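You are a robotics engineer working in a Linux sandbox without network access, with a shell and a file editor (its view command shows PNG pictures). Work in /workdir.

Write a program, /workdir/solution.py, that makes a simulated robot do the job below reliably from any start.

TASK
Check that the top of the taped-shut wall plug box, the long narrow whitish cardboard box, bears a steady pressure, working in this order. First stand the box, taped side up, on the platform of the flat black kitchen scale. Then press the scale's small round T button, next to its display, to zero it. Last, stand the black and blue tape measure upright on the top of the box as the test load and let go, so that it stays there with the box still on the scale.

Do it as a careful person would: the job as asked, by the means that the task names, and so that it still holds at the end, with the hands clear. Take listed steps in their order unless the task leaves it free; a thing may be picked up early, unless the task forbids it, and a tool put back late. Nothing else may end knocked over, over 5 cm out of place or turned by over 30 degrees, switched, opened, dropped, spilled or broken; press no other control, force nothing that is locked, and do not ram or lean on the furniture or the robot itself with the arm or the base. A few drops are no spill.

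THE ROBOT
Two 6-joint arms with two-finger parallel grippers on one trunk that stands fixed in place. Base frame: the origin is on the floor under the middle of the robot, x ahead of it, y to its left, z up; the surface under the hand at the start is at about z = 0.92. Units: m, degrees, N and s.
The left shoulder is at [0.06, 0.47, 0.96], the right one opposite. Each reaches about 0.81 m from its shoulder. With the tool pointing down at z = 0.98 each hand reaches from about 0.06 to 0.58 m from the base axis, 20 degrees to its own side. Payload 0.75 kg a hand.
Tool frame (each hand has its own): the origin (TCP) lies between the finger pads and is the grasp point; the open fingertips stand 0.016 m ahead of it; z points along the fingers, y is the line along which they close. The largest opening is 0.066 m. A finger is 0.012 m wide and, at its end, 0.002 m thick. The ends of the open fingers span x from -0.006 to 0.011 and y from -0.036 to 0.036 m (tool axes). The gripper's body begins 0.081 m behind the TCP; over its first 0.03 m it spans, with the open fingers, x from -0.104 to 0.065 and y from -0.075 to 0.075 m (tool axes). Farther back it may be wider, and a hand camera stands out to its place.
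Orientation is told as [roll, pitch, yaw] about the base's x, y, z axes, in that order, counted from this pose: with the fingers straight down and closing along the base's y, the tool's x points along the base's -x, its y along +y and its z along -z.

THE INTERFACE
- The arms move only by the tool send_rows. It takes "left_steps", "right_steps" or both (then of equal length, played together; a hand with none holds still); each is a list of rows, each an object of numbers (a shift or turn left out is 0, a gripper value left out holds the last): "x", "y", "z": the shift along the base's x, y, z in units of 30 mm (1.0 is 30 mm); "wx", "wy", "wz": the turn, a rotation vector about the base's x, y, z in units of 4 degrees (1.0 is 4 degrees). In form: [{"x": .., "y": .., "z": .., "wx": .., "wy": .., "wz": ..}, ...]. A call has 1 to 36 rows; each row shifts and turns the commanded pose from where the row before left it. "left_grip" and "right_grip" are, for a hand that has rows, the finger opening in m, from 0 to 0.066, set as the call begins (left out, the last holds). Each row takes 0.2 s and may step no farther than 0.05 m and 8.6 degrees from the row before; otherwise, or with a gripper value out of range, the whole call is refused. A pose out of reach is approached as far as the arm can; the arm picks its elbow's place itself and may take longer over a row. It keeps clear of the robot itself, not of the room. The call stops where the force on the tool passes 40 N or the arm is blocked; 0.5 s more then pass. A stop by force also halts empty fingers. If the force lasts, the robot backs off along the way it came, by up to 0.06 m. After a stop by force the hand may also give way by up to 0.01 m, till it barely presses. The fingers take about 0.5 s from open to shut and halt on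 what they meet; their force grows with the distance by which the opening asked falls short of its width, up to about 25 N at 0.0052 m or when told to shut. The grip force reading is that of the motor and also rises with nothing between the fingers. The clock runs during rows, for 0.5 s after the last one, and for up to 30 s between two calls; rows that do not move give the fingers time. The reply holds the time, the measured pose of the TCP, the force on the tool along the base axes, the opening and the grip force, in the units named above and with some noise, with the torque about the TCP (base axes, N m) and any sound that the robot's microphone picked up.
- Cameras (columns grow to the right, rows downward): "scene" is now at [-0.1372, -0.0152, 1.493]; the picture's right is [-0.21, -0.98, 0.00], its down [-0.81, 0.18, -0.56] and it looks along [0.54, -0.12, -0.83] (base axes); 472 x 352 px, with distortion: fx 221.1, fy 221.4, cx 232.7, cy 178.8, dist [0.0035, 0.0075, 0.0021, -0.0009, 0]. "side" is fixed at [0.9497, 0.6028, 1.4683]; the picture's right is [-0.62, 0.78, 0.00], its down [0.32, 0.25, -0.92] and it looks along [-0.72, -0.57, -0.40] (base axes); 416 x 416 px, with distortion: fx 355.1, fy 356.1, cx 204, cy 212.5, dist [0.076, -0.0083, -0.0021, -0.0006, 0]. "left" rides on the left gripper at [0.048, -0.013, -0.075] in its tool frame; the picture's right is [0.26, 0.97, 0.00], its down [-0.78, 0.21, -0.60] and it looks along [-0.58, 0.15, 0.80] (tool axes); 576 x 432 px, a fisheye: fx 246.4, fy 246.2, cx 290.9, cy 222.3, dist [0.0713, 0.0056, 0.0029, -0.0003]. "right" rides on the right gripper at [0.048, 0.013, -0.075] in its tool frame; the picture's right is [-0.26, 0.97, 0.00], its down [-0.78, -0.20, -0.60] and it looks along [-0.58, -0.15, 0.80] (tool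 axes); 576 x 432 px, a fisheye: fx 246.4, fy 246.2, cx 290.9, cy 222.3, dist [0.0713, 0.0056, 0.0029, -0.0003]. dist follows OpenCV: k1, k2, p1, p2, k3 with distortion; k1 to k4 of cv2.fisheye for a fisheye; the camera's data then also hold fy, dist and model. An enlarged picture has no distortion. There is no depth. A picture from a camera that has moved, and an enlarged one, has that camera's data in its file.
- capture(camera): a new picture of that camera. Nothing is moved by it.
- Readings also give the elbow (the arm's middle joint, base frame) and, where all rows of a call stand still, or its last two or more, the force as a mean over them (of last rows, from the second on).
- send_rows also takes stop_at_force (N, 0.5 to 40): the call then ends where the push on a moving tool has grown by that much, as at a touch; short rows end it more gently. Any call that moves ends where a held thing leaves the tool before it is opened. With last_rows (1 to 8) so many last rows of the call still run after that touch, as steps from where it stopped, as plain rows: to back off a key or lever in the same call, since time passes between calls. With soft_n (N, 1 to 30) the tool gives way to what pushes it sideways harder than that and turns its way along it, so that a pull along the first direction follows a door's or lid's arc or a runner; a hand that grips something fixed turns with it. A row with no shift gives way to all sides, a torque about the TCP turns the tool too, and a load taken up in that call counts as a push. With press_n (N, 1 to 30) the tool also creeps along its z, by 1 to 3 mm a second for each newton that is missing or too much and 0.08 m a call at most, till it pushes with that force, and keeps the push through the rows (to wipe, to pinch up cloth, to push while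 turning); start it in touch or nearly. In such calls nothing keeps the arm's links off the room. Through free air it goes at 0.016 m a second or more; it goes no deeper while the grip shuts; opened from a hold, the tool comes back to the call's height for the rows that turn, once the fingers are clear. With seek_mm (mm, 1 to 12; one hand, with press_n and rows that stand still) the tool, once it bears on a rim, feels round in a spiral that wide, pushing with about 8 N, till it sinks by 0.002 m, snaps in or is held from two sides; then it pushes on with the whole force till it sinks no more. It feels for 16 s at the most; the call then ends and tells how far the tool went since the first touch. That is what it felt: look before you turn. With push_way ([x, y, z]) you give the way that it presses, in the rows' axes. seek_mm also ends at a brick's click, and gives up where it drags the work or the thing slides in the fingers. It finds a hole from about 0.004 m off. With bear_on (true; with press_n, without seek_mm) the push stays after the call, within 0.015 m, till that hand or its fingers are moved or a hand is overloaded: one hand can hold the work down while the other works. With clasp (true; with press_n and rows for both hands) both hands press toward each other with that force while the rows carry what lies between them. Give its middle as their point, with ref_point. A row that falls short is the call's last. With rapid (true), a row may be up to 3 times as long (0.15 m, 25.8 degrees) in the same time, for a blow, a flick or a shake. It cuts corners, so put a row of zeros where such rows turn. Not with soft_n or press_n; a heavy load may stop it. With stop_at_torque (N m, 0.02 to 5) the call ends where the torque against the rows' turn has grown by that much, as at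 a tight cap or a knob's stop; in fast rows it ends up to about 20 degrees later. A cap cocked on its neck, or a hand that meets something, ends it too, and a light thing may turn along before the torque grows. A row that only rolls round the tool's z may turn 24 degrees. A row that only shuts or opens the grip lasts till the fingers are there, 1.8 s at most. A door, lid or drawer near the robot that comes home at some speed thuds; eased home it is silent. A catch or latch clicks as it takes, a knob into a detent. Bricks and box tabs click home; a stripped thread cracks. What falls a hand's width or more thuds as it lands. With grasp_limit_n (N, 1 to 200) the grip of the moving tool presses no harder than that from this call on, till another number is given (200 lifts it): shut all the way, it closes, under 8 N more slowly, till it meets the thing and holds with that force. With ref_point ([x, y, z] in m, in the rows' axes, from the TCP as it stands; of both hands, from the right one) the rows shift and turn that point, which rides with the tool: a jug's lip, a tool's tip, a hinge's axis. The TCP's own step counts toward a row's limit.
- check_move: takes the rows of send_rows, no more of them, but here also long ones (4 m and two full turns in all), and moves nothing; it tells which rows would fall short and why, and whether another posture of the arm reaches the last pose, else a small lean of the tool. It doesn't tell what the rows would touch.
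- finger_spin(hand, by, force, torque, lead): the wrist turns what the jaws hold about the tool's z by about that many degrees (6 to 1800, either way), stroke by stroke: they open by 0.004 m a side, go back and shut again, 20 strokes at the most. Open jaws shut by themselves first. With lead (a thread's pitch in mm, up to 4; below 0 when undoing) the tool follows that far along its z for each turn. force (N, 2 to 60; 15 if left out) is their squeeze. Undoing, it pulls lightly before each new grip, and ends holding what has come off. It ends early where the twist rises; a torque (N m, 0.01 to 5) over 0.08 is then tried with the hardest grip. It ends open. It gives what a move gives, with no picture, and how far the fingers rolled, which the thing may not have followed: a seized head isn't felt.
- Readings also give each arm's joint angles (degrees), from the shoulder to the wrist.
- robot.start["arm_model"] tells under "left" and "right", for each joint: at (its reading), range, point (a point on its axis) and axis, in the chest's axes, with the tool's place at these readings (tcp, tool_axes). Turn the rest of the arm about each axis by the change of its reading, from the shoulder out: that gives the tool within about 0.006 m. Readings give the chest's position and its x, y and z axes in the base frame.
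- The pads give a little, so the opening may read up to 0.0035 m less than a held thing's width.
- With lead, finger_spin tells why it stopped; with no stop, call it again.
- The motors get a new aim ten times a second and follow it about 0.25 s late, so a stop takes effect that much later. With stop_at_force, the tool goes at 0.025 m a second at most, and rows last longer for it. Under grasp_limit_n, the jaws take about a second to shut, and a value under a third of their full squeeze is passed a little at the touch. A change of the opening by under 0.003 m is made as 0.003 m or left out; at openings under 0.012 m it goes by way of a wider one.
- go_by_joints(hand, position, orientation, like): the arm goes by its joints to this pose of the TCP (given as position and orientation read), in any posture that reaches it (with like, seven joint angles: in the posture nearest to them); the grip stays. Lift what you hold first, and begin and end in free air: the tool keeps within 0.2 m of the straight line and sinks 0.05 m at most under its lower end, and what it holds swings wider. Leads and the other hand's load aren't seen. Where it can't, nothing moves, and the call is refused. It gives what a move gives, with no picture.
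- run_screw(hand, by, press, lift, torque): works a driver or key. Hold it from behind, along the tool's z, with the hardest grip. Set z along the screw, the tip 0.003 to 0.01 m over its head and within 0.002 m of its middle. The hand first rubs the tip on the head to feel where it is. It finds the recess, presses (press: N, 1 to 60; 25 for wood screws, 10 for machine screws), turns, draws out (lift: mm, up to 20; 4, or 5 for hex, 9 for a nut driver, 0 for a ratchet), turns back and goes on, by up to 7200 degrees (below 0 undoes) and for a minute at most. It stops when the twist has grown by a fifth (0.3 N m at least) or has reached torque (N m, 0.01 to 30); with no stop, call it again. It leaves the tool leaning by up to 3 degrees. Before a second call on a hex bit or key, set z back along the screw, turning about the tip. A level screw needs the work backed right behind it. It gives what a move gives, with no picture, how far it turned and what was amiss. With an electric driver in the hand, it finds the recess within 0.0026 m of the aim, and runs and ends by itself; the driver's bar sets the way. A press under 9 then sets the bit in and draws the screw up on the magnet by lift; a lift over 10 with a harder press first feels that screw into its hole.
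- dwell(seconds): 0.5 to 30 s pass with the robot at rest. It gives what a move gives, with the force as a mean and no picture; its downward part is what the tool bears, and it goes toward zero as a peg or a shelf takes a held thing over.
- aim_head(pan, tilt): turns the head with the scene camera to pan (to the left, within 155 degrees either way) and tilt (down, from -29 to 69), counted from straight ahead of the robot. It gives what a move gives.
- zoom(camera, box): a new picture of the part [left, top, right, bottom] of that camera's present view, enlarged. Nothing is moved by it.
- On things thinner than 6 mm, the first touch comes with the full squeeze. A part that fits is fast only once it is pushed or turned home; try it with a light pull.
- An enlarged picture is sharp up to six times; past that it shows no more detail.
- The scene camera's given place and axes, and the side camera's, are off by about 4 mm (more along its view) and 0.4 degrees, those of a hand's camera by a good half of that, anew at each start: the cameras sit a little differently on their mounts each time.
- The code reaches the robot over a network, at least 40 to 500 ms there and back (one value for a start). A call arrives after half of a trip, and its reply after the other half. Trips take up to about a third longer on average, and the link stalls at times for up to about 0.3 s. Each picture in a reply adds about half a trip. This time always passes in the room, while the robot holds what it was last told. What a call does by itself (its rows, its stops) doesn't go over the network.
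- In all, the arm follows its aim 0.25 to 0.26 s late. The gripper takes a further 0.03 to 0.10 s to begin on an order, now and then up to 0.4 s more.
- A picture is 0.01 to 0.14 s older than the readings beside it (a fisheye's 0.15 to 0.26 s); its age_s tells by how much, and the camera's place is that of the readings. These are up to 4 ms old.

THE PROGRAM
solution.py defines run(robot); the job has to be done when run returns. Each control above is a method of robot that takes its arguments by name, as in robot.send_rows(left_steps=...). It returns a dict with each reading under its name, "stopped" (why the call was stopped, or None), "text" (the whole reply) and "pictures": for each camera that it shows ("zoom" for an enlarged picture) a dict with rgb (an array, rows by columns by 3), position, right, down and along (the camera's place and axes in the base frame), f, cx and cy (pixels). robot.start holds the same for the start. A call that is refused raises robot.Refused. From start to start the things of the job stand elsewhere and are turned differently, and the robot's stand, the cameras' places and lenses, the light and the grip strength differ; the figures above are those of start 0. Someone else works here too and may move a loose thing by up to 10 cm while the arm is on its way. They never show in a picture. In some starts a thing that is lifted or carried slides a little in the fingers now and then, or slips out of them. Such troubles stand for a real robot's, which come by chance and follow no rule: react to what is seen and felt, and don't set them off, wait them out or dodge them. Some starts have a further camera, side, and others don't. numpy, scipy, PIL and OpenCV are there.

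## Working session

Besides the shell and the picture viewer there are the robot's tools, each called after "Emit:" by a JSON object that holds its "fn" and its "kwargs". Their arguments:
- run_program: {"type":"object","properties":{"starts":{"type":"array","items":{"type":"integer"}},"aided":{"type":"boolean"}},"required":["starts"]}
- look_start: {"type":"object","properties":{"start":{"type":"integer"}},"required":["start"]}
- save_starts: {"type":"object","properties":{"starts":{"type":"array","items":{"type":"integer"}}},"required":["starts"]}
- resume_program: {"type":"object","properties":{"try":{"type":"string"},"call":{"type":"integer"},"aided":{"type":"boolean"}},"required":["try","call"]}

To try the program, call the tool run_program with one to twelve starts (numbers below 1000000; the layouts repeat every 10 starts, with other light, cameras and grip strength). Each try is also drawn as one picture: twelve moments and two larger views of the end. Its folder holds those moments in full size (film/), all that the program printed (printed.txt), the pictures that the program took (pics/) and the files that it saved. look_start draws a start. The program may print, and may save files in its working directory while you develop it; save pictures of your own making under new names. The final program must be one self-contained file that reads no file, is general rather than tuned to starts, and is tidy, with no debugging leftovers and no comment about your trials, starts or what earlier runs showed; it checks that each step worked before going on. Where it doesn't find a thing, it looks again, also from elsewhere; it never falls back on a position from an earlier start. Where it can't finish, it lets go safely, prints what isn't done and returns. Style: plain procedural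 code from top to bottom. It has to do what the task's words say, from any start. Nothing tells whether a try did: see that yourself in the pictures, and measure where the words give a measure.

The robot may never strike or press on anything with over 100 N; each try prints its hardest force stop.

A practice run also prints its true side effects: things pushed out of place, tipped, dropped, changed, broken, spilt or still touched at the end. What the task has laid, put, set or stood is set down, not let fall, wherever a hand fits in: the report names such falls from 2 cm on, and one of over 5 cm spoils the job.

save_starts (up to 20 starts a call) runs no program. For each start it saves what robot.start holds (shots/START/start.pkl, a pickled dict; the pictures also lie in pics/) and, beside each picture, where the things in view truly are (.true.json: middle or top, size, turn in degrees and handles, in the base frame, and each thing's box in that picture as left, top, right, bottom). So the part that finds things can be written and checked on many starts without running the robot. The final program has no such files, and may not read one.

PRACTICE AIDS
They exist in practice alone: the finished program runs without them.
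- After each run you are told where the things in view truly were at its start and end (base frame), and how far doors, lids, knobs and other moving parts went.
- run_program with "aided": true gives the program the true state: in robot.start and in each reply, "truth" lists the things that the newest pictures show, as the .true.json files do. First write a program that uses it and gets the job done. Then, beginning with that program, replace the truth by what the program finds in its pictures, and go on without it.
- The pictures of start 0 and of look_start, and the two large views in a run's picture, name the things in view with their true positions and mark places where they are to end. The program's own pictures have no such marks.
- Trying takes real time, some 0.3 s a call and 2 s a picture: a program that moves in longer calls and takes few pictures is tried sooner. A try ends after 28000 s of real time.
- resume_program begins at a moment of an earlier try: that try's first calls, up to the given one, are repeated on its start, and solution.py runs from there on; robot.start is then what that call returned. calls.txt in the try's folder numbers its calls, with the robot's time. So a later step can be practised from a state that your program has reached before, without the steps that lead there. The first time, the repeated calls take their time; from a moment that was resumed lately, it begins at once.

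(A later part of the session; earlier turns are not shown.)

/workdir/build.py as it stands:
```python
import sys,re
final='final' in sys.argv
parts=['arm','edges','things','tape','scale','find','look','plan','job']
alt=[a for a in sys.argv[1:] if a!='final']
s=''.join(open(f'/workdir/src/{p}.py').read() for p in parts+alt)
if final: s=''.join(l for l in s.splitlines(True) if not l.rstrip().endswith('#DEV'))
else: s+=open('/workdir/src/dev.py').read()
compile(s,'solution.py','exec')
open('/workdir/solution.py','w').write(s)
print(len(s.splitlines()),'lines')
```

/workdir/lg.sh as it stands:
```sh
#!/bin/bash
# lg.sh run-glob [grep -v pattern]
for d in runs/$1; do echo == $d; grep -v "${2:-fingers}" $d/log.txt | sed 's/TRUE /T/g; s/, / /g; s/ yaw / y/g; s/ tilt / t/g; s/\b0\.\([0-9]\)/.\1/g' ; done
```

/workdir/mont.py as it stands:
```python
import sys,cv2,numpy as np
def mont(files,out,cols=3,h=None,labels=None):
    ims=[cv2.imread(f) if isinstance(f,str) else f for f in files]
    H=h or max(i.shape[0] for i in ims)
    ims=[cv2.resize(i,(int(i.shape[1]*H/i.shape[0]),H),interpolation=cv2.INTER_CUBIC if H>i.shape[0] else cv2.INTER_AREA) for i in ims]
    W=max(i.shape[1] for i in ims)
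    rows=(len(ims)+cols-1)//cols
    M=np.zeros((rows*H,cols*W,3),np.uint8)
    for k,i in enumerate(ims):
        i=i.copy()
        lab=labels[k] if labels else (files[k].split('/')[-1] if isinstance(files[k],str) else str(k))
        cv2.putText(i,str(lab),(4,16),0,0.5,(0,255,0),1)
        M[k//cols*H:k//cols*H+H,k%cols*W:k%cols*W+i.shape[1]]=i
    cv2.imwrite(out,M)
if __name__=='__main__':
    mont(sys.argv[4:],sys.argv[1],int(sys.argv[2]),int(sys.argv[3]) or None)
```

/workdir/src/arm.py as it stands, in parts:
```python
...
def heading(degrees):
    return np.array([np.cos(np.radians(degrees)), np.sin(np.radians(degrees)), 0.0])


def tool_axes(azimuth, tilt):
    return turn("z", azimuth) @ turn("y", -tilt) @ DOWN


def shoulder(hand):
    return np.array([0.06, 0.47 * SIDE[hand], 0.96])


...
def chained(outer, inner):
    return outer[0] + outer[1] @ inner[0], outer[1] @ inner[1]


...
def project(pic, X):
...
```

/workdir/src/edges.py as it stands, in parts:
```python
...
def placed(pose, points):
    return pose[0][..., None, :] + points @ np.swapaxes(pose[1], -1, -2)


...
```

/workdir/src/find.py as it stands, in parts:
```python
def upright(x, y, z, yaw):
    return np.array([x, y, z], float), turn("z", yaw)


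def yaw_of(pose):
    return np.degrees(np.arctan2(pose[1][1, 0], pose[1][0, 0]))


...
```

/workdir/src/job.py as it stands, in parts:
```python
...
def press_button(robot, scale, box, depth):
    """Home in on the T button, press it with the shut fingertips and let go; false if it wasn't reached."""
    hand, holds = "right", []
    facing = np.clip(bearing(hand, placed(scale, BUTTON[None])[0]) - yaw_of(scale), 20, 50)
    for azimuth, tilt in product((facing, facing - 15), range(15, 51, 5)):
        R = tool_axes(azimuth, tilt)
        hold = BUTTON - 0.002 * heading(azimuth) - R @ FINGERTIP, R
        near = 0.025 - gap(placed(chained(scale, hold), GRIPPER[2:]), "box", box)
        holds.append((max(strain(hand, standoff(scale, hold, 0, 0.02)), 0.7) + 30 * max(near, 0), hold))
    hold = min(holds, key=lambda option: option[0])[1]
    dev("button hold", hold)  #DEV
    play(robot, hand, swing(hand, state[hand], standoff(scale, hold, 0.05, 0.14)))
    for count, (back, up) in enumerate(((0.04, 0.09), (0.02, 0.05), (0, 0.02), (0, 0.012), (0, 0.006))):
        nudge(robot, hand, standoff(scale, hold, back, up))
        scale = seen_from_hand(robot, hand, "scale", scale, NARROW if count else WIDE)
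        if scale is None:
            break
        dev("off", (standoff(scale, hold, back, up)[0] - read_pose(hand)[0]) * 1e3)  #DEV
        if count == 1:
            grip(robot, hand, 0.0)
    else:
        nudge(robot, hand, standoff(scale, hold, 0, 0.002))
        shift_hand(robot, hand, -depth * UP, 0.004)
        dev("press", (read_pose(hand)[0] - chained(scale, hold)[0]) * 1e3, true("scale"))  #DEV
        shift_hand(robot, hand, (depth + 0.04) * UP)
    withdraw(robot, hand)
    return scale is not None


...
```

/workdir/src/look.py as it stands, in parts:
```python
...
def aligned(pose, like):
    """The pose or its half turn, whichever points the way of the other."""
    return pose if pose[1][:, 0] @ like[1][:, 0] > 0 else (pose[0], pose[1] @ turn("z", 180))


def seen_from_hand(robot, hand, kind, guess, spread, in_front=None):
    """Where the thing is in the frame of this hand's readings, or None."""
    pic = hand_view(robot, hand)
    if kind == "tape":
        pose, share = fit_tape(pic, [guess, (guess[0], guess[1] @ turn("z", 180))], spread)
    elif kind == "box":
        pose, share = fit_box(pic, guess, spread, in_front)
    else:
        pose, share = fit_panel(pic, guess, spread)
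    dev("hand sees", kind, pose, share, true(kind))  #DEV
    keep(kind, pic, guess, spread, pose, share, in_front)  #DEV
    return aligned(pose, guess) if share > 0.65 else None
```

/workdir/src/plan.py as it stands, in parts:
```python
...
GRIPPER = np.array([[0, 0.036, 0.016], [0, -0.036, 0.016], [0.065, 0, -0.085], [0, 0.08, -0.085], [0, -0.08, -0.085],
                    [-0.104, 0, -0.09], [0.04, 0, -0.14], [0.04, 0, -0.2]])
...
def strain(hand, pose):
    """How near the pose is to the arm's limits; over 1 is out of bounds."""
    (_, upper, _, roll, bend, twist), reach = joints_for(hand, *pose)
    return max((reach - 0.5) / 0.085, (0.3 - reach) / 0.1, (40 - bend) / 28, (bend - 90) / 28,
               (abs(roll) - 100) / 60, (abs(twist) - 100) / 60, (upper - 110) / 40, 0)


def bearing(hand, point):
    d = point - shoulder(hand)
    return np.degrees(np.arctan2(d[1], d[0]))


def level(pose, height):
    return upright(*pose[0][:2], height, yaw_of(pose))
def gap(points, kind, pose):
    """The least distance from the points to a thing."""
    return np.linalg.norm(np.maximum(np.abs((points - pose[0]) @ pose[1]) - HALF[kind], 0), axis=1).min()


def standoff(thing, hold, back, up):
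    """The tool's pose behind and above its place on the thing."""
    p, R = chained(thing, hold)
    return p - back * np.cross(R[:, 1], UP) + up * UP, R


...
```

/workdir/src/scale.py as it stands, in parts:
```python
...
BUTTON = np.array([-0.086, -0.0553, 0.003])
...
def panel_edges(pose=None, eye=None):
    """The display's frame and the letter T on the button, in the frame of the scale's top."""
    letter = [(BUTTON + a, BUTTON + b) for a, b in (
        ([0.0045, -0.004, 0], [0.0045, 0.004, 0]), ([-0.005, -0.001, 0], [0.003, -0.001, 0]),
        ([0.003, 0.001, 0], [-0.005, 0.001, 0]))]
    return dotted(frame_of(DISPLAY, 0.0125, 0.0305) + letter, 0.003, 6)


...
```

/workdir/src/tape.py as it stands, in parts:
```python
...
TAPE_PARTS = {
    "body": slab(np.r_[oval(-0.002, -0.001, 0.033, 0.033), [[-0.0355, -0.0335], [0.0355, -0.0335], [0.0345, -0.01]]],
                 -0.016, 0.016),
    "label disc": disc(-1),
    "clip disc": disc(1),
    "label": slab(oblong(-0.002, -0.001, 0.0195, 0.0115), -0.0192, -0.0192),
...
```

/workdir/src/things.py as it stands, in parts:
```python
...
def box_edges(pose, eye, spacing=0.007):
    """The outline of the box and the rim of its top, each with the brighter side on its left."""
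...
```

```bash
cd /workdir && ./lg.sh '011_start1' 'fingers\| in \| off \|down\|carried' | cut -c1-170 | head -120
```

```text
== runs/011_start1
[5 10.3] scale <[.5286 -.0072 .9411] [-.6 .4 -.2]> .9915
[7 10.3] box <[.3781 .3141 .9657] [-.5 .4 164.3]> .9917
[9 10.3] tape <[.4111 -.2634 .966] [.4 .1 104.9]> .9682
[10 10.3] ROUND zero T[.379 .318 .965] y-15.0 t0 z [.92 1.01] T[.419 -.259 .953] y104.0 t1 z [.92 .987]
[10 10.3] plan box left <[.032 -.0 .023] [180.0 45.0 -.0]> <[.5401 .004 .983] [.0 .0 119.8]>
[14 21.5] hand sees box <[.3773 .3139 .9683] [-.4 .9 162.7]> .9875 T[.379 .318 .965] y-15.0 t0 z [.92 1.01]
[17 26.0] hand sees box <[.3775 .3145 .968] [-.6 1.1 162.7]> .8718 T[.379 .318 .965] y-15.0 t0 z [.92 1.01]
[20 30.9] hand sees box <[.377 .3149 .9675] [-.6 1.1 162.7]> .8718 T[.379 .318 .965] y-15.0 t0 z [.92 1.01]
[23 35.7] hand sees box <[.3771 .3148 .9679] [-.6 1.2 162.8]> .859 T[.379 .318 .965] y-15.0 t0 z [.92 1.01]
[29 44.3] grip .0585 14.7 <[.0313 .0 .0229] [179.0 46.2 -.9]> T[.379 .319 .965] y-15.0 t0 z [.92 1.01]
[32 46.8] held <[.379 .315 1.0037] [-1.4 1.8 165.1]> [.9] T[.379 .318 1.004] y-14.0 t1 z [.957 1.05]
[35 53.6] held <[.4063 .1787 1.0239] [-1.5 3.0 120.3]> [.95] T[.409 .184 1.02] y-59.0 t3 z [.97 1.07]
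[39 57.4] held <[.4357 .1454 1.0153] [-.4 1.3 120.9]> [.99] T[.439 .151 1.011] y-59.0 t2 z [.963 1.059]
[42 60.4] held <[.4613 .1128 1.0114] [.4 .9 120.9]> [.97] T[.464 .119 1.007] y-59.0 t2 z [.959 1.054]
[45 63.4] held <[.4893 .0761 1.0124] [1.0 1.6 120.9]> [.92] T[.492 .082 1.008] y-59.0 t2 z [.959 1.056]
[48 66.3] held <[.5161 .0395 1.0126] [.7 1.7 120.8]> [.93] T[.519 .045 1.008] y-59.0 t2 z [.96 1.056]
[51 69.2] held <[.5422 .0033 1.011] [.9 1.2 120.8]> [.96] T[.544 .009 1.007] y-59.0 t1 z [.96 1.054]
[54 71.5] held <[.5418 .0024 1.0023] [.7 1.4 120.9]> [.98] T[.543 .009 .998] y-59.0 t1 z [.951 1.045]
[67 90.5] left T[.543 .006 .983] y-59.0 t0 z [.938 1.028]
[70 90.5] box <[.5415 -.0008 .9862] [-.4 .5 120.2]> 1
[72 90.5] tape <[.4195 -.2678 .9577] [.4 .2 104.1]> .9675
[73 90.5] ROUND load T[.543 .006 .983] y-59.0 t0 z [.938 1.028] T[.419 -.259 .953] y104.0 t1 z [.92 .987]
[73 90.5] button hold <[-.085 -.0542 .0221] [-180.0 15.0 -133.0]>
[77 102.9] hand sees scale <[.5357 -.0079 .9329] [-1.8 -.7 -.3]> 1 Tbutton [.444 -.055 .939] now -.0
[80 107.4] hand sees scale <[.535 -.005 .9339] [-2.1 -.5 -.4]> .8108 Tbutton [.444 -.055 .939] now -.0
[84 113.9] hand sees scale <[.5341 -.0033 .934] [-1.9 -.2 -.2]> 1 Tbutton [.444 -.055 .939] now -.0
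[87 116.7] hand sees scale <[.5339 -.0025 .9337] [-1.6 .1 .0]> 1 Tbutton [.444 -.055 .939] now -.0
[90 119.4] hand sees scale <[.5338 -.0022 .9332] [-1.7 .3 .0]> .6081 Tbutton [.444 -.055 .939] now -.0
[96 131.4] box <[.5416 -.0009 .986] [-.4 .5 120.1]> 1
[98 131.4] tape <[.4213 -.2689 .9558] [.5 .2 104.1]> .9654
[99 131.4] ROUND load T[.543 .006 .983] y-59.0 t0 z [.938 1.028] T[.419 -.259 .953] y104.0 t1 z [.92 .987]
[99 131.4] button hold <[-.085 -.0542 .0221] [-180.0 15.0 -133.0]>
[103 143.6] hand sees scale <[.5359 -.0075 .9326] [-1.6 -.5 -.2]> 1 Tbutton [.444 -.055 .939] now -.0
[106 149.2] hand sees scale <[.5348 -.0047 .9336] [-1.8 -.3 -.3]> .7838 Tbutton [.444 -.055 .939] now -.0
[110 154.4] hand sees scale <[.534 -.0021 .9327] [-1.6 .5 .1]> .9595 Tbutton [.444 -.055 .939] now -.0
[113 157.2] hand sees scale <[.5339 -.0023 .9329] [-1.7 .6 .0]> .7027 Tbutton [.444 -.055 .939] now -.0
[116 160.0] hand sees scale <[.5335 -.0021 .9327] [-1.7 .7 .0]> .6081 Tbutton [.444 -.055 .939] now -.0
[122 171.6] box <[.5416 -.0009 .986] [-.4 .4 120.2]> 1
[124 171.6] tape <[.4212 -.2687 .9558] [.5 .2 104.5]> .9659
[125 171.6] ROUND load T[.543 .006 .983] y-59.0 t0 z [.938 1.028] T[.419 -.259 .953] y104.0 t1 z [.92 .987]
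[125 171.6] button hold <[-.085 -.0542 .0221] [-180.0 15.0 -133.0]>
[129 183.9] hand sees scale <[.536 -.0083 .9327] [-1.9 -.4 -.5]> 1 Tbutton [.444 -.055 .939] now -.0
[132 187.7] hand sees scale <[.5346 -.0053 .9338] [-2.1 -.2 -.4]> .8108 Tbutton [.444 -.055 .939] now -.0
[136 192.8] hand sees scale <[.5341 -.0038 .9346] [-2.0 -.1 -.4]> 1 Tbutton [.444 -.055 .939] now -.0
[139 195.6] hand sees scale <[.534 -.002 .9322] [-1.5 .8 .1]> .7568 Tbutton [.444 -.055 .939] now -.0
[142 198.3] hand sees scale <[.5337 -.0018 .9323] [-1.7 .9 .1]> .5811 Tbutton [.444 -.055 .939] now -.0
[148 210.3] box <[.5416 -.0008 .986] [-.4 .5 120.1]> 1
[150 210.3] tape <[.4201 -.2682 .9567] [.7 .2 104.4]> .9675
[151 210.3] ROUND load T[.543 .006 .983] y-59.0 t0 z [.938 1.028] T[.419 -.259 .953] y104.0 t1 z [.92 .987]
[151 210.3] button hold <[-.085 -.0542 .0221] [-180.0 15.0 -133.0]>
[155 222.6] hand sees scale <[.5356 -.0079 .9334] [-1.8 -.7 -.3]> 1 Tbutton [.444 -.055 .939] now -.0
[158 226.4] hand sees scale <[.5346 -.0049 .934] [-2.0 -.4 -.3]> .8108 Tbutton [.444 -.055 .939] now -.0
[162 231.6] hand sees scale <[.5342 -.0023 .9325] [-1.6 .6 .1]> .9054 Tbutton [.444 -.055 .939] now -.0
[165 234.4] hand sees scale <[.5339 -.0023 .9328] [-1.6 .7 .1]> .6486 Tbutton [.444 -.055 .939] now -.0
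[171 246.3] box <[.5415 -.0009 .986] [-.4 .5 120.1]> 1
[173 246.3] tape <[.4197 -.2681 .9573] [.4 .3 104.2]> .9664
[174 246.3] ROUND load T[.543 .006 .983] y-59.0 t0 z [.938 1.028] T[.419 -.259 .953] y104.0 t1 z [.92 .987]
[174 246.3] button hold <[-.085 -.0542 .0221] [-180.0 15.0 -133.0]>
[178 258.8] hand sees scale <[.5357 -.0079 .9328] [-1.8 -.3 -.3]> 1 Tbutton [.444 -.055 .939] now -.0
[181 262.6] hand sees scale <[.5346 -.0052 .9334] [-2.0 -.1 -.3]> .8108 Tbutton [.444 -.055 .939] now -.0
[185 267.8] hand sees scale <[.5338 -.0038 .9343] [-2.0 -.1 -.3]> 1 Tbutton [.444 -.055 .939] now -.0
[188 270.6] hand sees scale <[.5337 -.0021 .9324] [-1.7 .8 .1]> .7297 Tbutton [.444 -.055 .939] now -.0
[191 273.6] hand sees scale <[.5337 -.0023 .933] [-1.7 .8 .0]> .5946 Tbutton [.444 -.055 .939] now -.0
[197 285.1] box <[.5415 -.0009 .9861] [-.4 .5 120.2]> 1
[199 285.1] tape <[.4218 -.2692 .9551] [.5 .2 104.1]> .966
[200 285.1] ROUND load T[.543 .006 .983] y-59.0 t0 z [.938 1.028] T[.419 -.259 .953] y104.0 t1 z [.92 .987]
[200 285.1] button hold <[-.085 -.0542 .0221] [-180.0 15.0 -133.0]>
[204 297.4] hand sees scale <[.5358 -.0076 .933] [-1.6 -.8 -.2]> 1 Tbutton [.444 -.055 .939] now -.0
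[207 301.1] hand sees scale <[.5347 -.0047 .9337] [-1.9 -.6 -.3]> .7838 Tbutton [.444 -.055 .939] now -.0
[211 306.4] hand sees scale <[.534 -.0033 .9347] [-1.9 -.5 -.3]> 1 Tbutton [.444 -.055 .939] now -.0
[214 309.1] hand sees scale <[.534 -.0027 .9339] [-1.7 -.0 .1]> 1 Tbutton [.444 -.055 .939] now -.0
[217 312.0] hand sees scale <[.5335 -.0022 .9344] [-1.5 .1 .1]> .5811 Tbutton [.444 -.055 .939] now -.0
[223 324.0] box <[.5415 -.0009 .9861] [-.3 .5 120.1]> 1
[225 324.0] tape <[.4222 -.2693 .9548] [.5 .2 103.9]> .9656
[226 324.0] ROUND load T[.543 .006 .983] y-59.0 t0 z [.938 1.028] T[.419 -.259 .953] y104.0 t1 z [.92 .987]
[226 324.0] button hold <[-.085 -.0542 .0221] [-180.0 15.0 -133.0]>
[230 336.2] hand sees scale <[.5362 -.0078 .9329] [-1.8 -.7 -.3]> 1 Tbutton [.444 -.055 .939] now -.0
[233 339.9] hand sees scale <[.5348 -.005 .934] [-2.0 -.5 -.3]> .7838 Tbutton [.444 -.055 .939] now -.0
[237 345.1] hand sees scale <[.5342 -.0023 .9326] [-1.8 .5 .1]> .8919 Tbutton [.444 -.055 .939] now -.0
[240 347.8] hand sees scale <[.5338 -.0025 .9333] [-1.7 .4 -.0]> .6892 Tbutton [.444 -.055 .939] now -.0
[243 350.6] hand sees scale <[.5336 -.0023 .9332] [-1.8 .5 .0]> .6081 Tbutton [.444 -.055 .939] now -.0
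[249 362.6] box <[.5415 -.0008 .9861] [-.4 .5 120.1]> 1
[251 362.6] tape <[.4204 -.2683 .9566] [.5 .2 104.3]> .9665
[252 362.6] ROUND load T[.543 .006 .983] y-59.0 t0 z [.938 1.028] T[.419 -.259 .953] y104.0 t1 z [.92 .987]
[252 362.6] button hold <[-.085 -.0542 .0221] [-180.0 15.0 -133.0]>
[256 375.2] hand sees scale <[.5355 -.0084 .9332] [-1.9 -.5 -.3]> 1 Tbutton [.444 -.055 .939] now -.0
[259 379.1] hand sees scale <[.5347 -.0052 .9339] [-2.2 -.4 -.4]> .7838 Tbutton [.444 -.055 .939] now -.0
[263 384.6] hand sees scale <[.534 -.003 .9337] [-1.9 .1 -.2]> 1 Tbutton [.444 -.055 .939] now -.0
[266 387.7] hand sees scale <[.5338 -.0029 .9334] [-1.7 .2 -.1]> .7297 Tbutton [.444 -.055 .939] now -.0
[269 391.0] hand sees scale <[.5334 -.0022 .9339] [-1.6 .3 .0]> .5541 Tbutton [.444 -.055 .939] now -.0
[275 403.3] box <[.5416 -.0008 .986] [-.4 .5 120.1]> 1
[277 403.3] tape <[.4217 -.2689 .9555] [.4 .2 104.2]> .9659
[278 403.3] ROUND load T[.543 .006 .983] y-59.0 t0 z [.938 1.028] T[.419 -.259 .953] y104.0 t1 z [.92 .987]
[278 403.3] button hold <[-.085 -.0542 .0221] [-180.0 15.0 -133.0]>
[282 417.2] hand sees scale <[.5359 -.008 .9327] [-1.7 -.7 -.3]> 1 Tbutton [.444 -.055 .939] now -.0
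[285 421.2] hand sees scale <[.5347 -.0048 .9337] [-2.0 -.4 -.3]> .7838 Tbutton [.444 -.055 .939] now -.0
[289 426.7] hand sees scale <[.5338 -.0035 .935] [-2.0 -.4 -.4]> 1 Tbutton [.444 -.055 .939] now -.0
[292 429.4] hand sees scale <[.5339 -.003 .9351] [-1.9 -.3 -.2]> .7027 Tbutton [.444 -.055 .939] now -.0
[295 432.3] hand sees scale <[.5337 -.0028 .9347] [-1.8 -.3 -.1]> .6216 Tbutton [.444 -.055 .939] now -.0
[301 444.3] box <[.5416 -.0008 .986] [-.4 .5 120.1]> 1
[303 444.3] tape <[.4193 -.2677 .9578] [.5 .2 104.4]> .9665
[304 444.3] ROUND load T[.543 .006 .983] y-59.0 t0 z [.938 1.028] T[.419 -.259 .953] y104.0 t1 z [.92 .987]
[304 444.3] button hold <[-.085 -.0542 .0221] [-180.0 15.0 -133.0]>
[308 456.6] hand sees scale <[.5356 -.0081 .9329] [-1.9 -.5 -.3]> 1 Tbutton [.444 -.055 .939] now -.0
[311 460.4] hand sees scale <[.535 -.0051 .9335] [-2.2 -.5 -.4]> .7973 Tbutton [.444 -.055 .939] now -.0
[315 465.7] hand sees scale <[.534 -.0037 .9347] [-2.0 -.2 -.4]> 1 Tbutton [.444 -.055 .939] now -.0
[318 468.5] hand sees scale <[.5337 -.0034 .9349] [-1.9 -.4 -.4]> 1 Tbutton [.444 -.055 .939] now -.0
[321 471.5] hand sees scale <[.5338 -.0025 .935] [-1.9 -.2 -.2]> .5541 Tbutton [.444 -.055 .939] now -.0
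[327 483.5] box <[.5416 -.0009 .986] [-.4 .5 120.1]> 1
[329 483.5] tape <[.4195 -.2679 .9576] [.5 .2 104.5]> .9665
[330 483.5] ROUND load T[.543 .006 .983] y-59.0 t0 z [.938 1.028] T[.419 -.259 .953] y104.0 t1 z [.92 .987]
[330 483.5] button hold <[-.085 -.0542 .0221] [-180.0 15.0 -133.0]>
[334 495.7] hand sees scale <[.5359 -.008 .9329] [-1.8 -.5 -.3]> 1 Tbutton [.444 -.055 .939] now -.0
[337 499.5] hand sees scale <[.5345 -.0051 .9338] [-2.0 -.1 -.4]> .8108 Tbutton [.444 -.055 .939] now -.0
[341 504.7] hand sees scale <[.5342 -.0037 .9346] [-2.0 -.2 -.4]> 1 Tbutton [.444 -.055 .939] now -.0
[344 507.5] hand sees scale <[.5336 -.0033 .9347] [-2.0 -.3 -.3]> 1 Tbutton [.444 -.055 .939] now -.0
[347 510.2] hand sees scale <[.5334 -.0028 .9347] [-2.0 -.3 -.3]> .5811 Tbutton [.444 -.055 .939] now -.0
[353 522.2] box <[.5416 -.0008 .986] [-.4 .5 120.2]> 1
[355 522.2] tape <[.4217 -.2691 .9553] [.5 .2 104.3]> .9653
```

```bash
cd /workdir && cat > kv.py <<'EOF'
# kv.py RUN kind i,j,k : draw kept fits
import sys,pickle
from mont import mont
for f in ('arm','edges','things','tape','scale','find','look','plan'): exec(open(f'/workdir/src/{f}.py').read())
def show(k):
    im=cv2.resize(k['pic']['rgb'][...,::-1].copy(),None,fx=1.5,fy=1.5,interpolation=cv2.INTER_CUBIC)
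    if k['kind']=='scale': pts=panel_edges()[0]
    elif k['kind']=='tape': pts=np.r_[TAPE_PARTS['body'],TAPE_PARTS['lock']]
    else: pts=box_edges(k['pose'],k['pic']['position'])[0]
    for u,v in project(k['pic'],placed(k['pose'],pts)): cv2.circle(im,(int(u*1.5+.5),int(v*1.5+.5)),1,(0,0,255),-1)
    return im
if __name__=='__main__':
    ims=[];lab=[]
    for a in sys.argv[1:]:
        run,ns=a.split(':'); K=pickle.load(open(f'/workdir/runs/{run}/kept.pkl','rb'))
        for k in K:
            if str(k['n']) in ns.split(','): ims.append(show(k)); lab.append(f"{run} {k['n']} {k['kind']} {k['share']:.2f}")
    mont(ims,'/workdir/v/m.png',min(3,len(ims)),420,lab)
EOF
python3 kv.py 011_start2:78,81,85 011_start1:80,84,90
```

```text
(no output)
```

View /workdir/v/m.png

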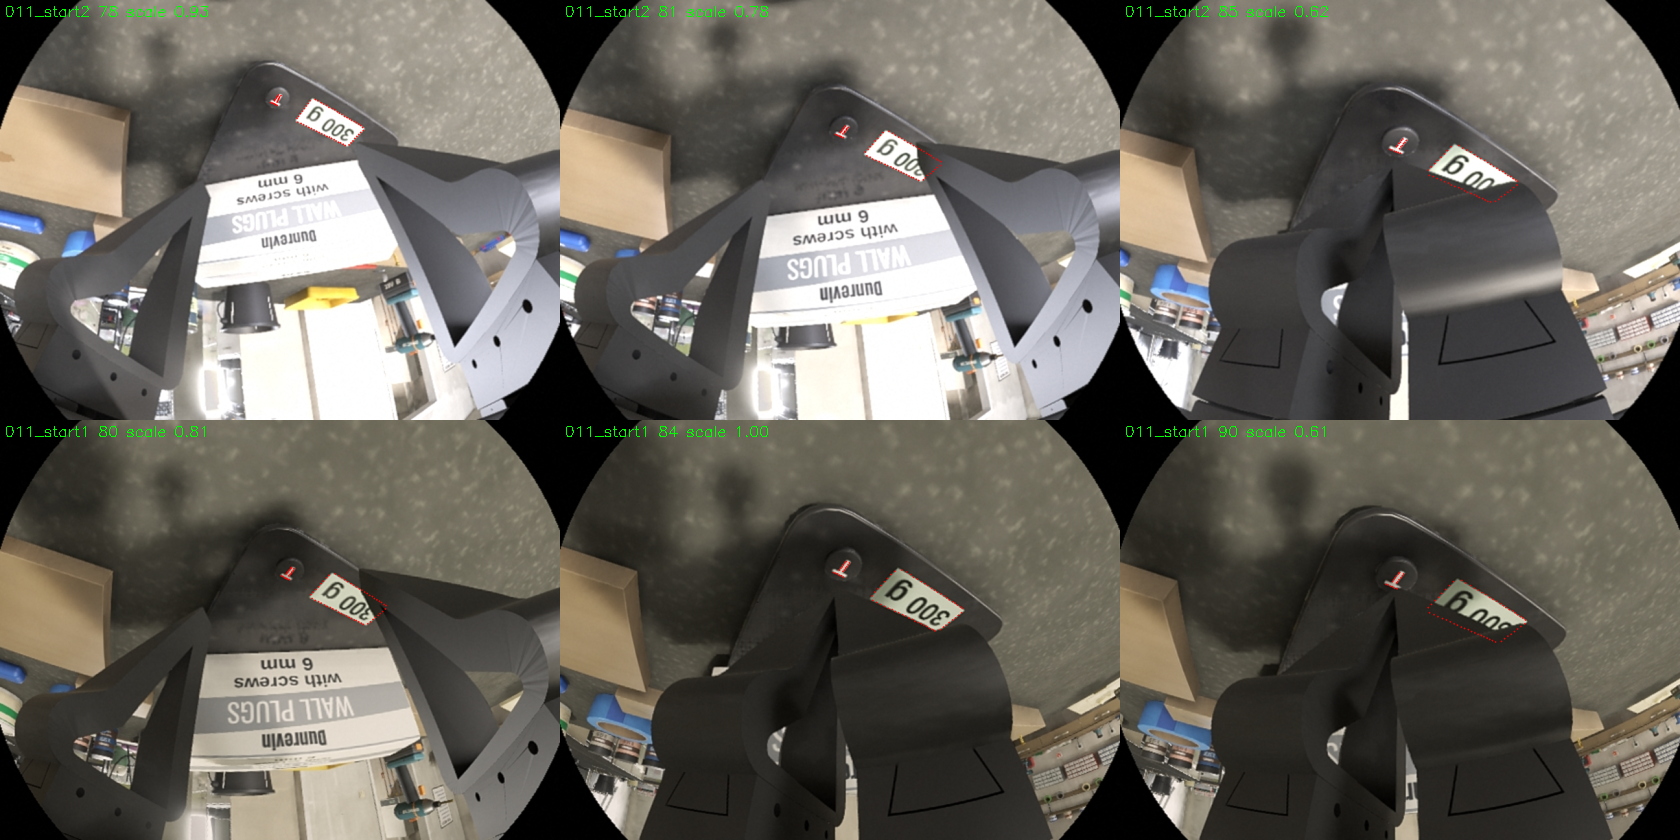

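```bash
cd /workdir && python3 - <<'EOF'
p='src/job.py'; s=open(p).read()
s=s.replace('''    facing = np.clip(bearing(hand, placed(scale, BUTTON[None])[0]) - yaw_of(scale), 20, 50)
    for azimuth, tilt in product((facing, facing - 15), range(15, 51, 5)):''','''    for azimuth, tilt in product((20, 30, 40), range(15, 51, 5)):''')
s=s.replace("holds.append((max(strain(hand, standoff(scale, hold, 0, 0.02)), 0.7) + 30 * max(near, 0), hold))",
"holds.append((max(strain(hand, standoff(scale, hold, 0, 0.02)), 0.7) + 30 * max(near, 0) + 0.003 * azimuth, hold))")
open(p,'w').write(s)
p='src/look.py'; s=open(p).read()
s=s.replace('''    return aligned(pose, guess) if share > 0.65 else None''','''    return aligned(pose, guess) if share > (0.5 if kind == "scale" else 0.65) else None''')
open(p,'w').write(s)
p='src/plan.py'; s=open(p).read()
s=s.replace('''def bearing(hand, point):
    d = point - shoulder(hand)
    return np.degrees(np.arctan2(d[1], d[0]))


''','')
open(p,'w').write(s)
EOF
python3 build.py; cat > t9.py <<'EOF'
for f in ('arm','edges','things','tape','scale','find','plan'): exec(open(f'/workdir/src/{f}.py').read())
FINGERTIP = np.array([0.0083, 0.0, 0.0175])
for s in ((0.53,-0.1),(0.53,0),(0.53,0.1),(0.58,0.05),(0.6,0.12)):
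  for a in (-60,80):
    scale=upright(*s,0.938,0); box=upright(s[0]+0.018,s[1],0.983,a); hand='right'; holds=[]
    for azimuth, tilt in product((20, 30, 40), range(15, 51, 5)):
        R = tool_axes(azimuth, tilt)
        hold = BUTTON - 0.002 * heading(azimuth) - R @ FINGERTIP, R
        near = 0.025 - gap(placed(chained(scale, hold), GRIPPER[2:]), "box", box)
        st=strain(hand, standoff(scale, hold, 0, 0.02))
        holds.append((round(max(st, 0.7) + 30 * max(near, 0) + 0.003 * azimuth,3), tilt,azimuth,round(st,2),round(near,3)))
    print(s,a,[float(x) for x in min(holds)])
EOF
python3 t9.py;  ./lg.sh '011_start0' 'fingers\| in \|carried\|held' | cut -c1-170 | sed -n '12,70p'
```

```text
996 lines
(0.53, -0.1) -60 [0.76, 15.0, 20.0, 0.0, -0.022]
(0.53, -0.1) 80 [0.76, 15.0, 20.0, 0.0, -0.021]
(0.53, 0) -60 [0.76, 20.0, 20.0, 0.55, -0.032]
(0.53, 0) 80 [0.76, 20.0, 20.0, 0.55, -0.028]
(0.53, 0.1) -60 [0.76, 45.0, 20.0, 0.56, -0.085]
(0.53, 0.1) 80 [0.76, 45.0, 20.0, 0.56, -0.067]
(0.58, 0.05) -60 [0.76, 40.0, 20.0, 0.55, -0.074]
(0.58, 0.05) 80 [0.76, 40.0, 20.0, 0.55, -0.059]
(0.6, 0.12) -60 [0.836, 50.0, 40.0, 0.72, -0.096]
(0.6, 0.12) 80 [0.836, 50.0, 40.0, 0.72, -0.071]
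[20 29.2] off [-2.3 -.6 2.4]
[26 39.2] grip .059 13.9 <[.0314 .0 .0209] [-179.4 52.4 .6]> T[.335 .103 .965] y167.0 t0 z [.92 1.01]
[54 69.3] down 1.02 T[.536 -.093 .998] y130.0 t2 z [.951 1.045] T[.3 -.288 .953] y4.0 t1 z [.92 .987]
[56 70.5] down 1.019 T[.536 -.093 .997] y130.0 t2 z [.949 1.045] T[.3 -.288 .953] y4.0 t1 z [.92 .987]
[58 71.6] down 1.013 T[.536 -.093 .99] y130.0 t2 z [.943 1.038] T[.3 -.288 .953] y4.0 t1 z [.92 .987]
[60 72.9] down 1.01 T[.535 -.093 .988] y130.0 t2 z [.94 1.035] T[.3 -.288 .953] y4.0 t1 z [.92 .987]
[62 74.0] down 1.008 T[.535 -.093 .986] y130.0 t2 z [.938 1.033] T[.3 -.288 .953] y4.0 t1 z [.92 .987]
[64 75.2] down 1.006 T[.535 -.093 .984] y130.0 t2 z [.938 1.03] T[.3 -.288 .953] y4.0 t1 z [.92 .987]
[69 88.4] left T[.535 -.092 .983] y130.0 t0 z [.938 1.028]
[72 88.4] box <[.5381 -.1001 .981] [-.0 .7 130.3]> 1
[74 88.4] tape <[.2995 -.2965 .9596] [.4 .1 3.5]> .9639
[75 88.4] ROUND load T[.535 -.092 .983] y130.0 t0 z [.938 1.028] T[.3 -.288 .953] y4.0 t1 z [.92 .987]
[75 88.4] button hold <[-.0848 -.0544 .0221] [-180.0 15.0 -141.6]>
[79 99.0] hand sees scale <[.5292 -.1013 .9395] [-.1 .1 -2.2]> .7973 Tbutton [.444 -.155 .939] now -.0
[79 99.0] off [-9.2 10.9 -.4]
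[82 103.2] hand sees scale <[.5307 -.1029 .9384] [.3 .3 -2.4]> .7703 Tbutton [.444 -.155 .939] now -.0
[82 103.2] off [2.3 .3 .6]
[86 109.8] hand sees scale <[.5306 -.1041 .9401] [1.5 .8 -2.3]> .6892 Tbutton [.444 -.155 .939] now -.0
[86 109.8] off [4.1 -1.4 2.4]
[89 112.4] hand sees scale <[.5306 -.1026 .939] [2.0 1.5 -1.8]> .9189 Tbutton [.444 -.155 .939] now -.0
[89 112.4] off [-3.1 -1.8 -4.3]
[92 115.5] hand sees scale <[.5316 -.1025 .9387] [2.3 1.7 -1.7]> .6351 Tbutton [.444 -.155 .939] now -.0
[98 125.7] box <[.5376 -.1 .9814] [.0 .6 130.4]> 1
[100 125.7] tape <[.2996 -.2967 .9593] [.4 -.0 3.5]> .9675
[101 125.7] ROUND load T[.535 -.092 .983] y130.0 t0 z [.938 1.028] T[.3 -.288 .953] y4.0 t1 z [.92 .987]
[101 125.7] button hold <[-.0848 -.0544 .0221] [-180.0 15.0 -141.6]>
[105 136.4] hand sees scale <[.5294 -.1011 .9393] [.1 .2 -2.0]> .8108 Tbutton [.444 -.155 .939] now -.0
[105 136.4] off [-7.1 11.3 -2.8]
[108 141.8] hand sees scale <[.5306 -.1025 .9389] [.5 .3 -2.2]> .7568 Tbutton [.444 -.155 .939] now -.0
[108 141.8] off [1.3 -.4 2.8]
[112 146.8] hand sees scale <[.5306 -.1032 .9397] [1.6 1.0 -2.1]> .6757 Tbutton [.444 -.155 .939] now -.0
[112 146.8] off [3.8 -.5 2.1]
[115 149.5] hand sees scale <[.5308 -.1025 .939] [2.1 1.5 -1.8]> .8784 Tbutton [.444 -.155 .939] now -.0
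[115 149.5] off [-.8 -.6 -1.9]
[118 152.1] hand sees scale <[.5313 -.1022 .9384] [2.3 1.7 -1.6]> .7027 Tbutton [.444 -.155 .939] now -.0
[118 152.1] off [-.4 -.6 -2.8]
[120 155.7] press [.1 .2 -3.8] Tbutton [.444 -.155 .937] now .002
[127 167.1] box <[.5377 -.1 .9813] [.0 .7 130.4]> 1
[129 167.1] tape <[.3008 -.2975 .958] [.3 -.0 3.6]> .9676
[130 167.1] ROUND zero T[.535 -.092 .983] y130.0 t0 z [.938 1.028] T[.3 -.288 .953] y4.0 t1 z [.92 .987]
[130 167.1] plan tape right <[-.004 .0 .01] [180.0 45.0 180.0]> <[.5377 -.1 1.0615] [.0 .0 20.0]>
[134 177.6] hand sees tape <[.2938 -.289 .9527] [3.3 .2 4.3]> .9032 T[.3 -.288 .953] y4.0 t1 z [.92 .987]
[134 177.6] off [-6.8 7.9 -.9]
[137 180.5] hand sees tape <[.2946 -.2902 .9527] [2.7 .4 3.4]> .928 T[.3 -.288 .953] y4.0 t1 z [.92 .987]
[137 180.5] off [2.0 -.4 -4.7]
[140 183.1] hand sees tape <[.2959 -.2907 .9526] [2.5 .5 3.0]> .9383 T[.3 -.288 .953] y4.0 t1 z [.92 .987]
[140 183.1] off [1.2 -.2 .3]
[146 190.3] grip .0317 24.9 <[-.0041 -.0 .0095] [176.4 44.5 177.3]> T[.3 -.286 .953] y4.0 t1 z [.92 .987]
[152 199.1] hand sees box <[.5328 -.0918 .9797] [.2 -2.5 129.2]> 1 T[.535 -.092 .983] y130.0 t0 z [.938 1.028]
[156 205.7] hand sees box <[.532 -.0898 .9825] [-.3 -2.3 129.4]> .8542 T[.535 -.092 .983] y130.0 t0 z [.938 1.028]
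[159 209.1] down 1.076 T[.535 -.092 .983] y130.0 t0 z [.938 1.028] T[.537 -.089 1.065] y20.0 t1 z [1.031 1.099]
[161 210.2] down 1.072 T[.535 -.092 .983] y130.0 t0 z [.938 1.028] T[.537 -.088 1.062] y20.0 t1 z [1.028 1.096]
[166 222.2] left T[.538 -.088 1.061] y20.0 t1 z [1.027 1.095]
[169 222.2] box <[.5389 -.0999 .9804] [-.1 .7 130.3]> .9167
[171 222.2] tape <[.5406 -.0944 1.0634] [.0 .0 19.9]> .9775
[172 222.2] ROUND load T[.535 -.092 .983] y130.0 t0 z [.938 1.028] T[.538 -.088 1.061] y20.0 t1 z [1.027 1.095]
```

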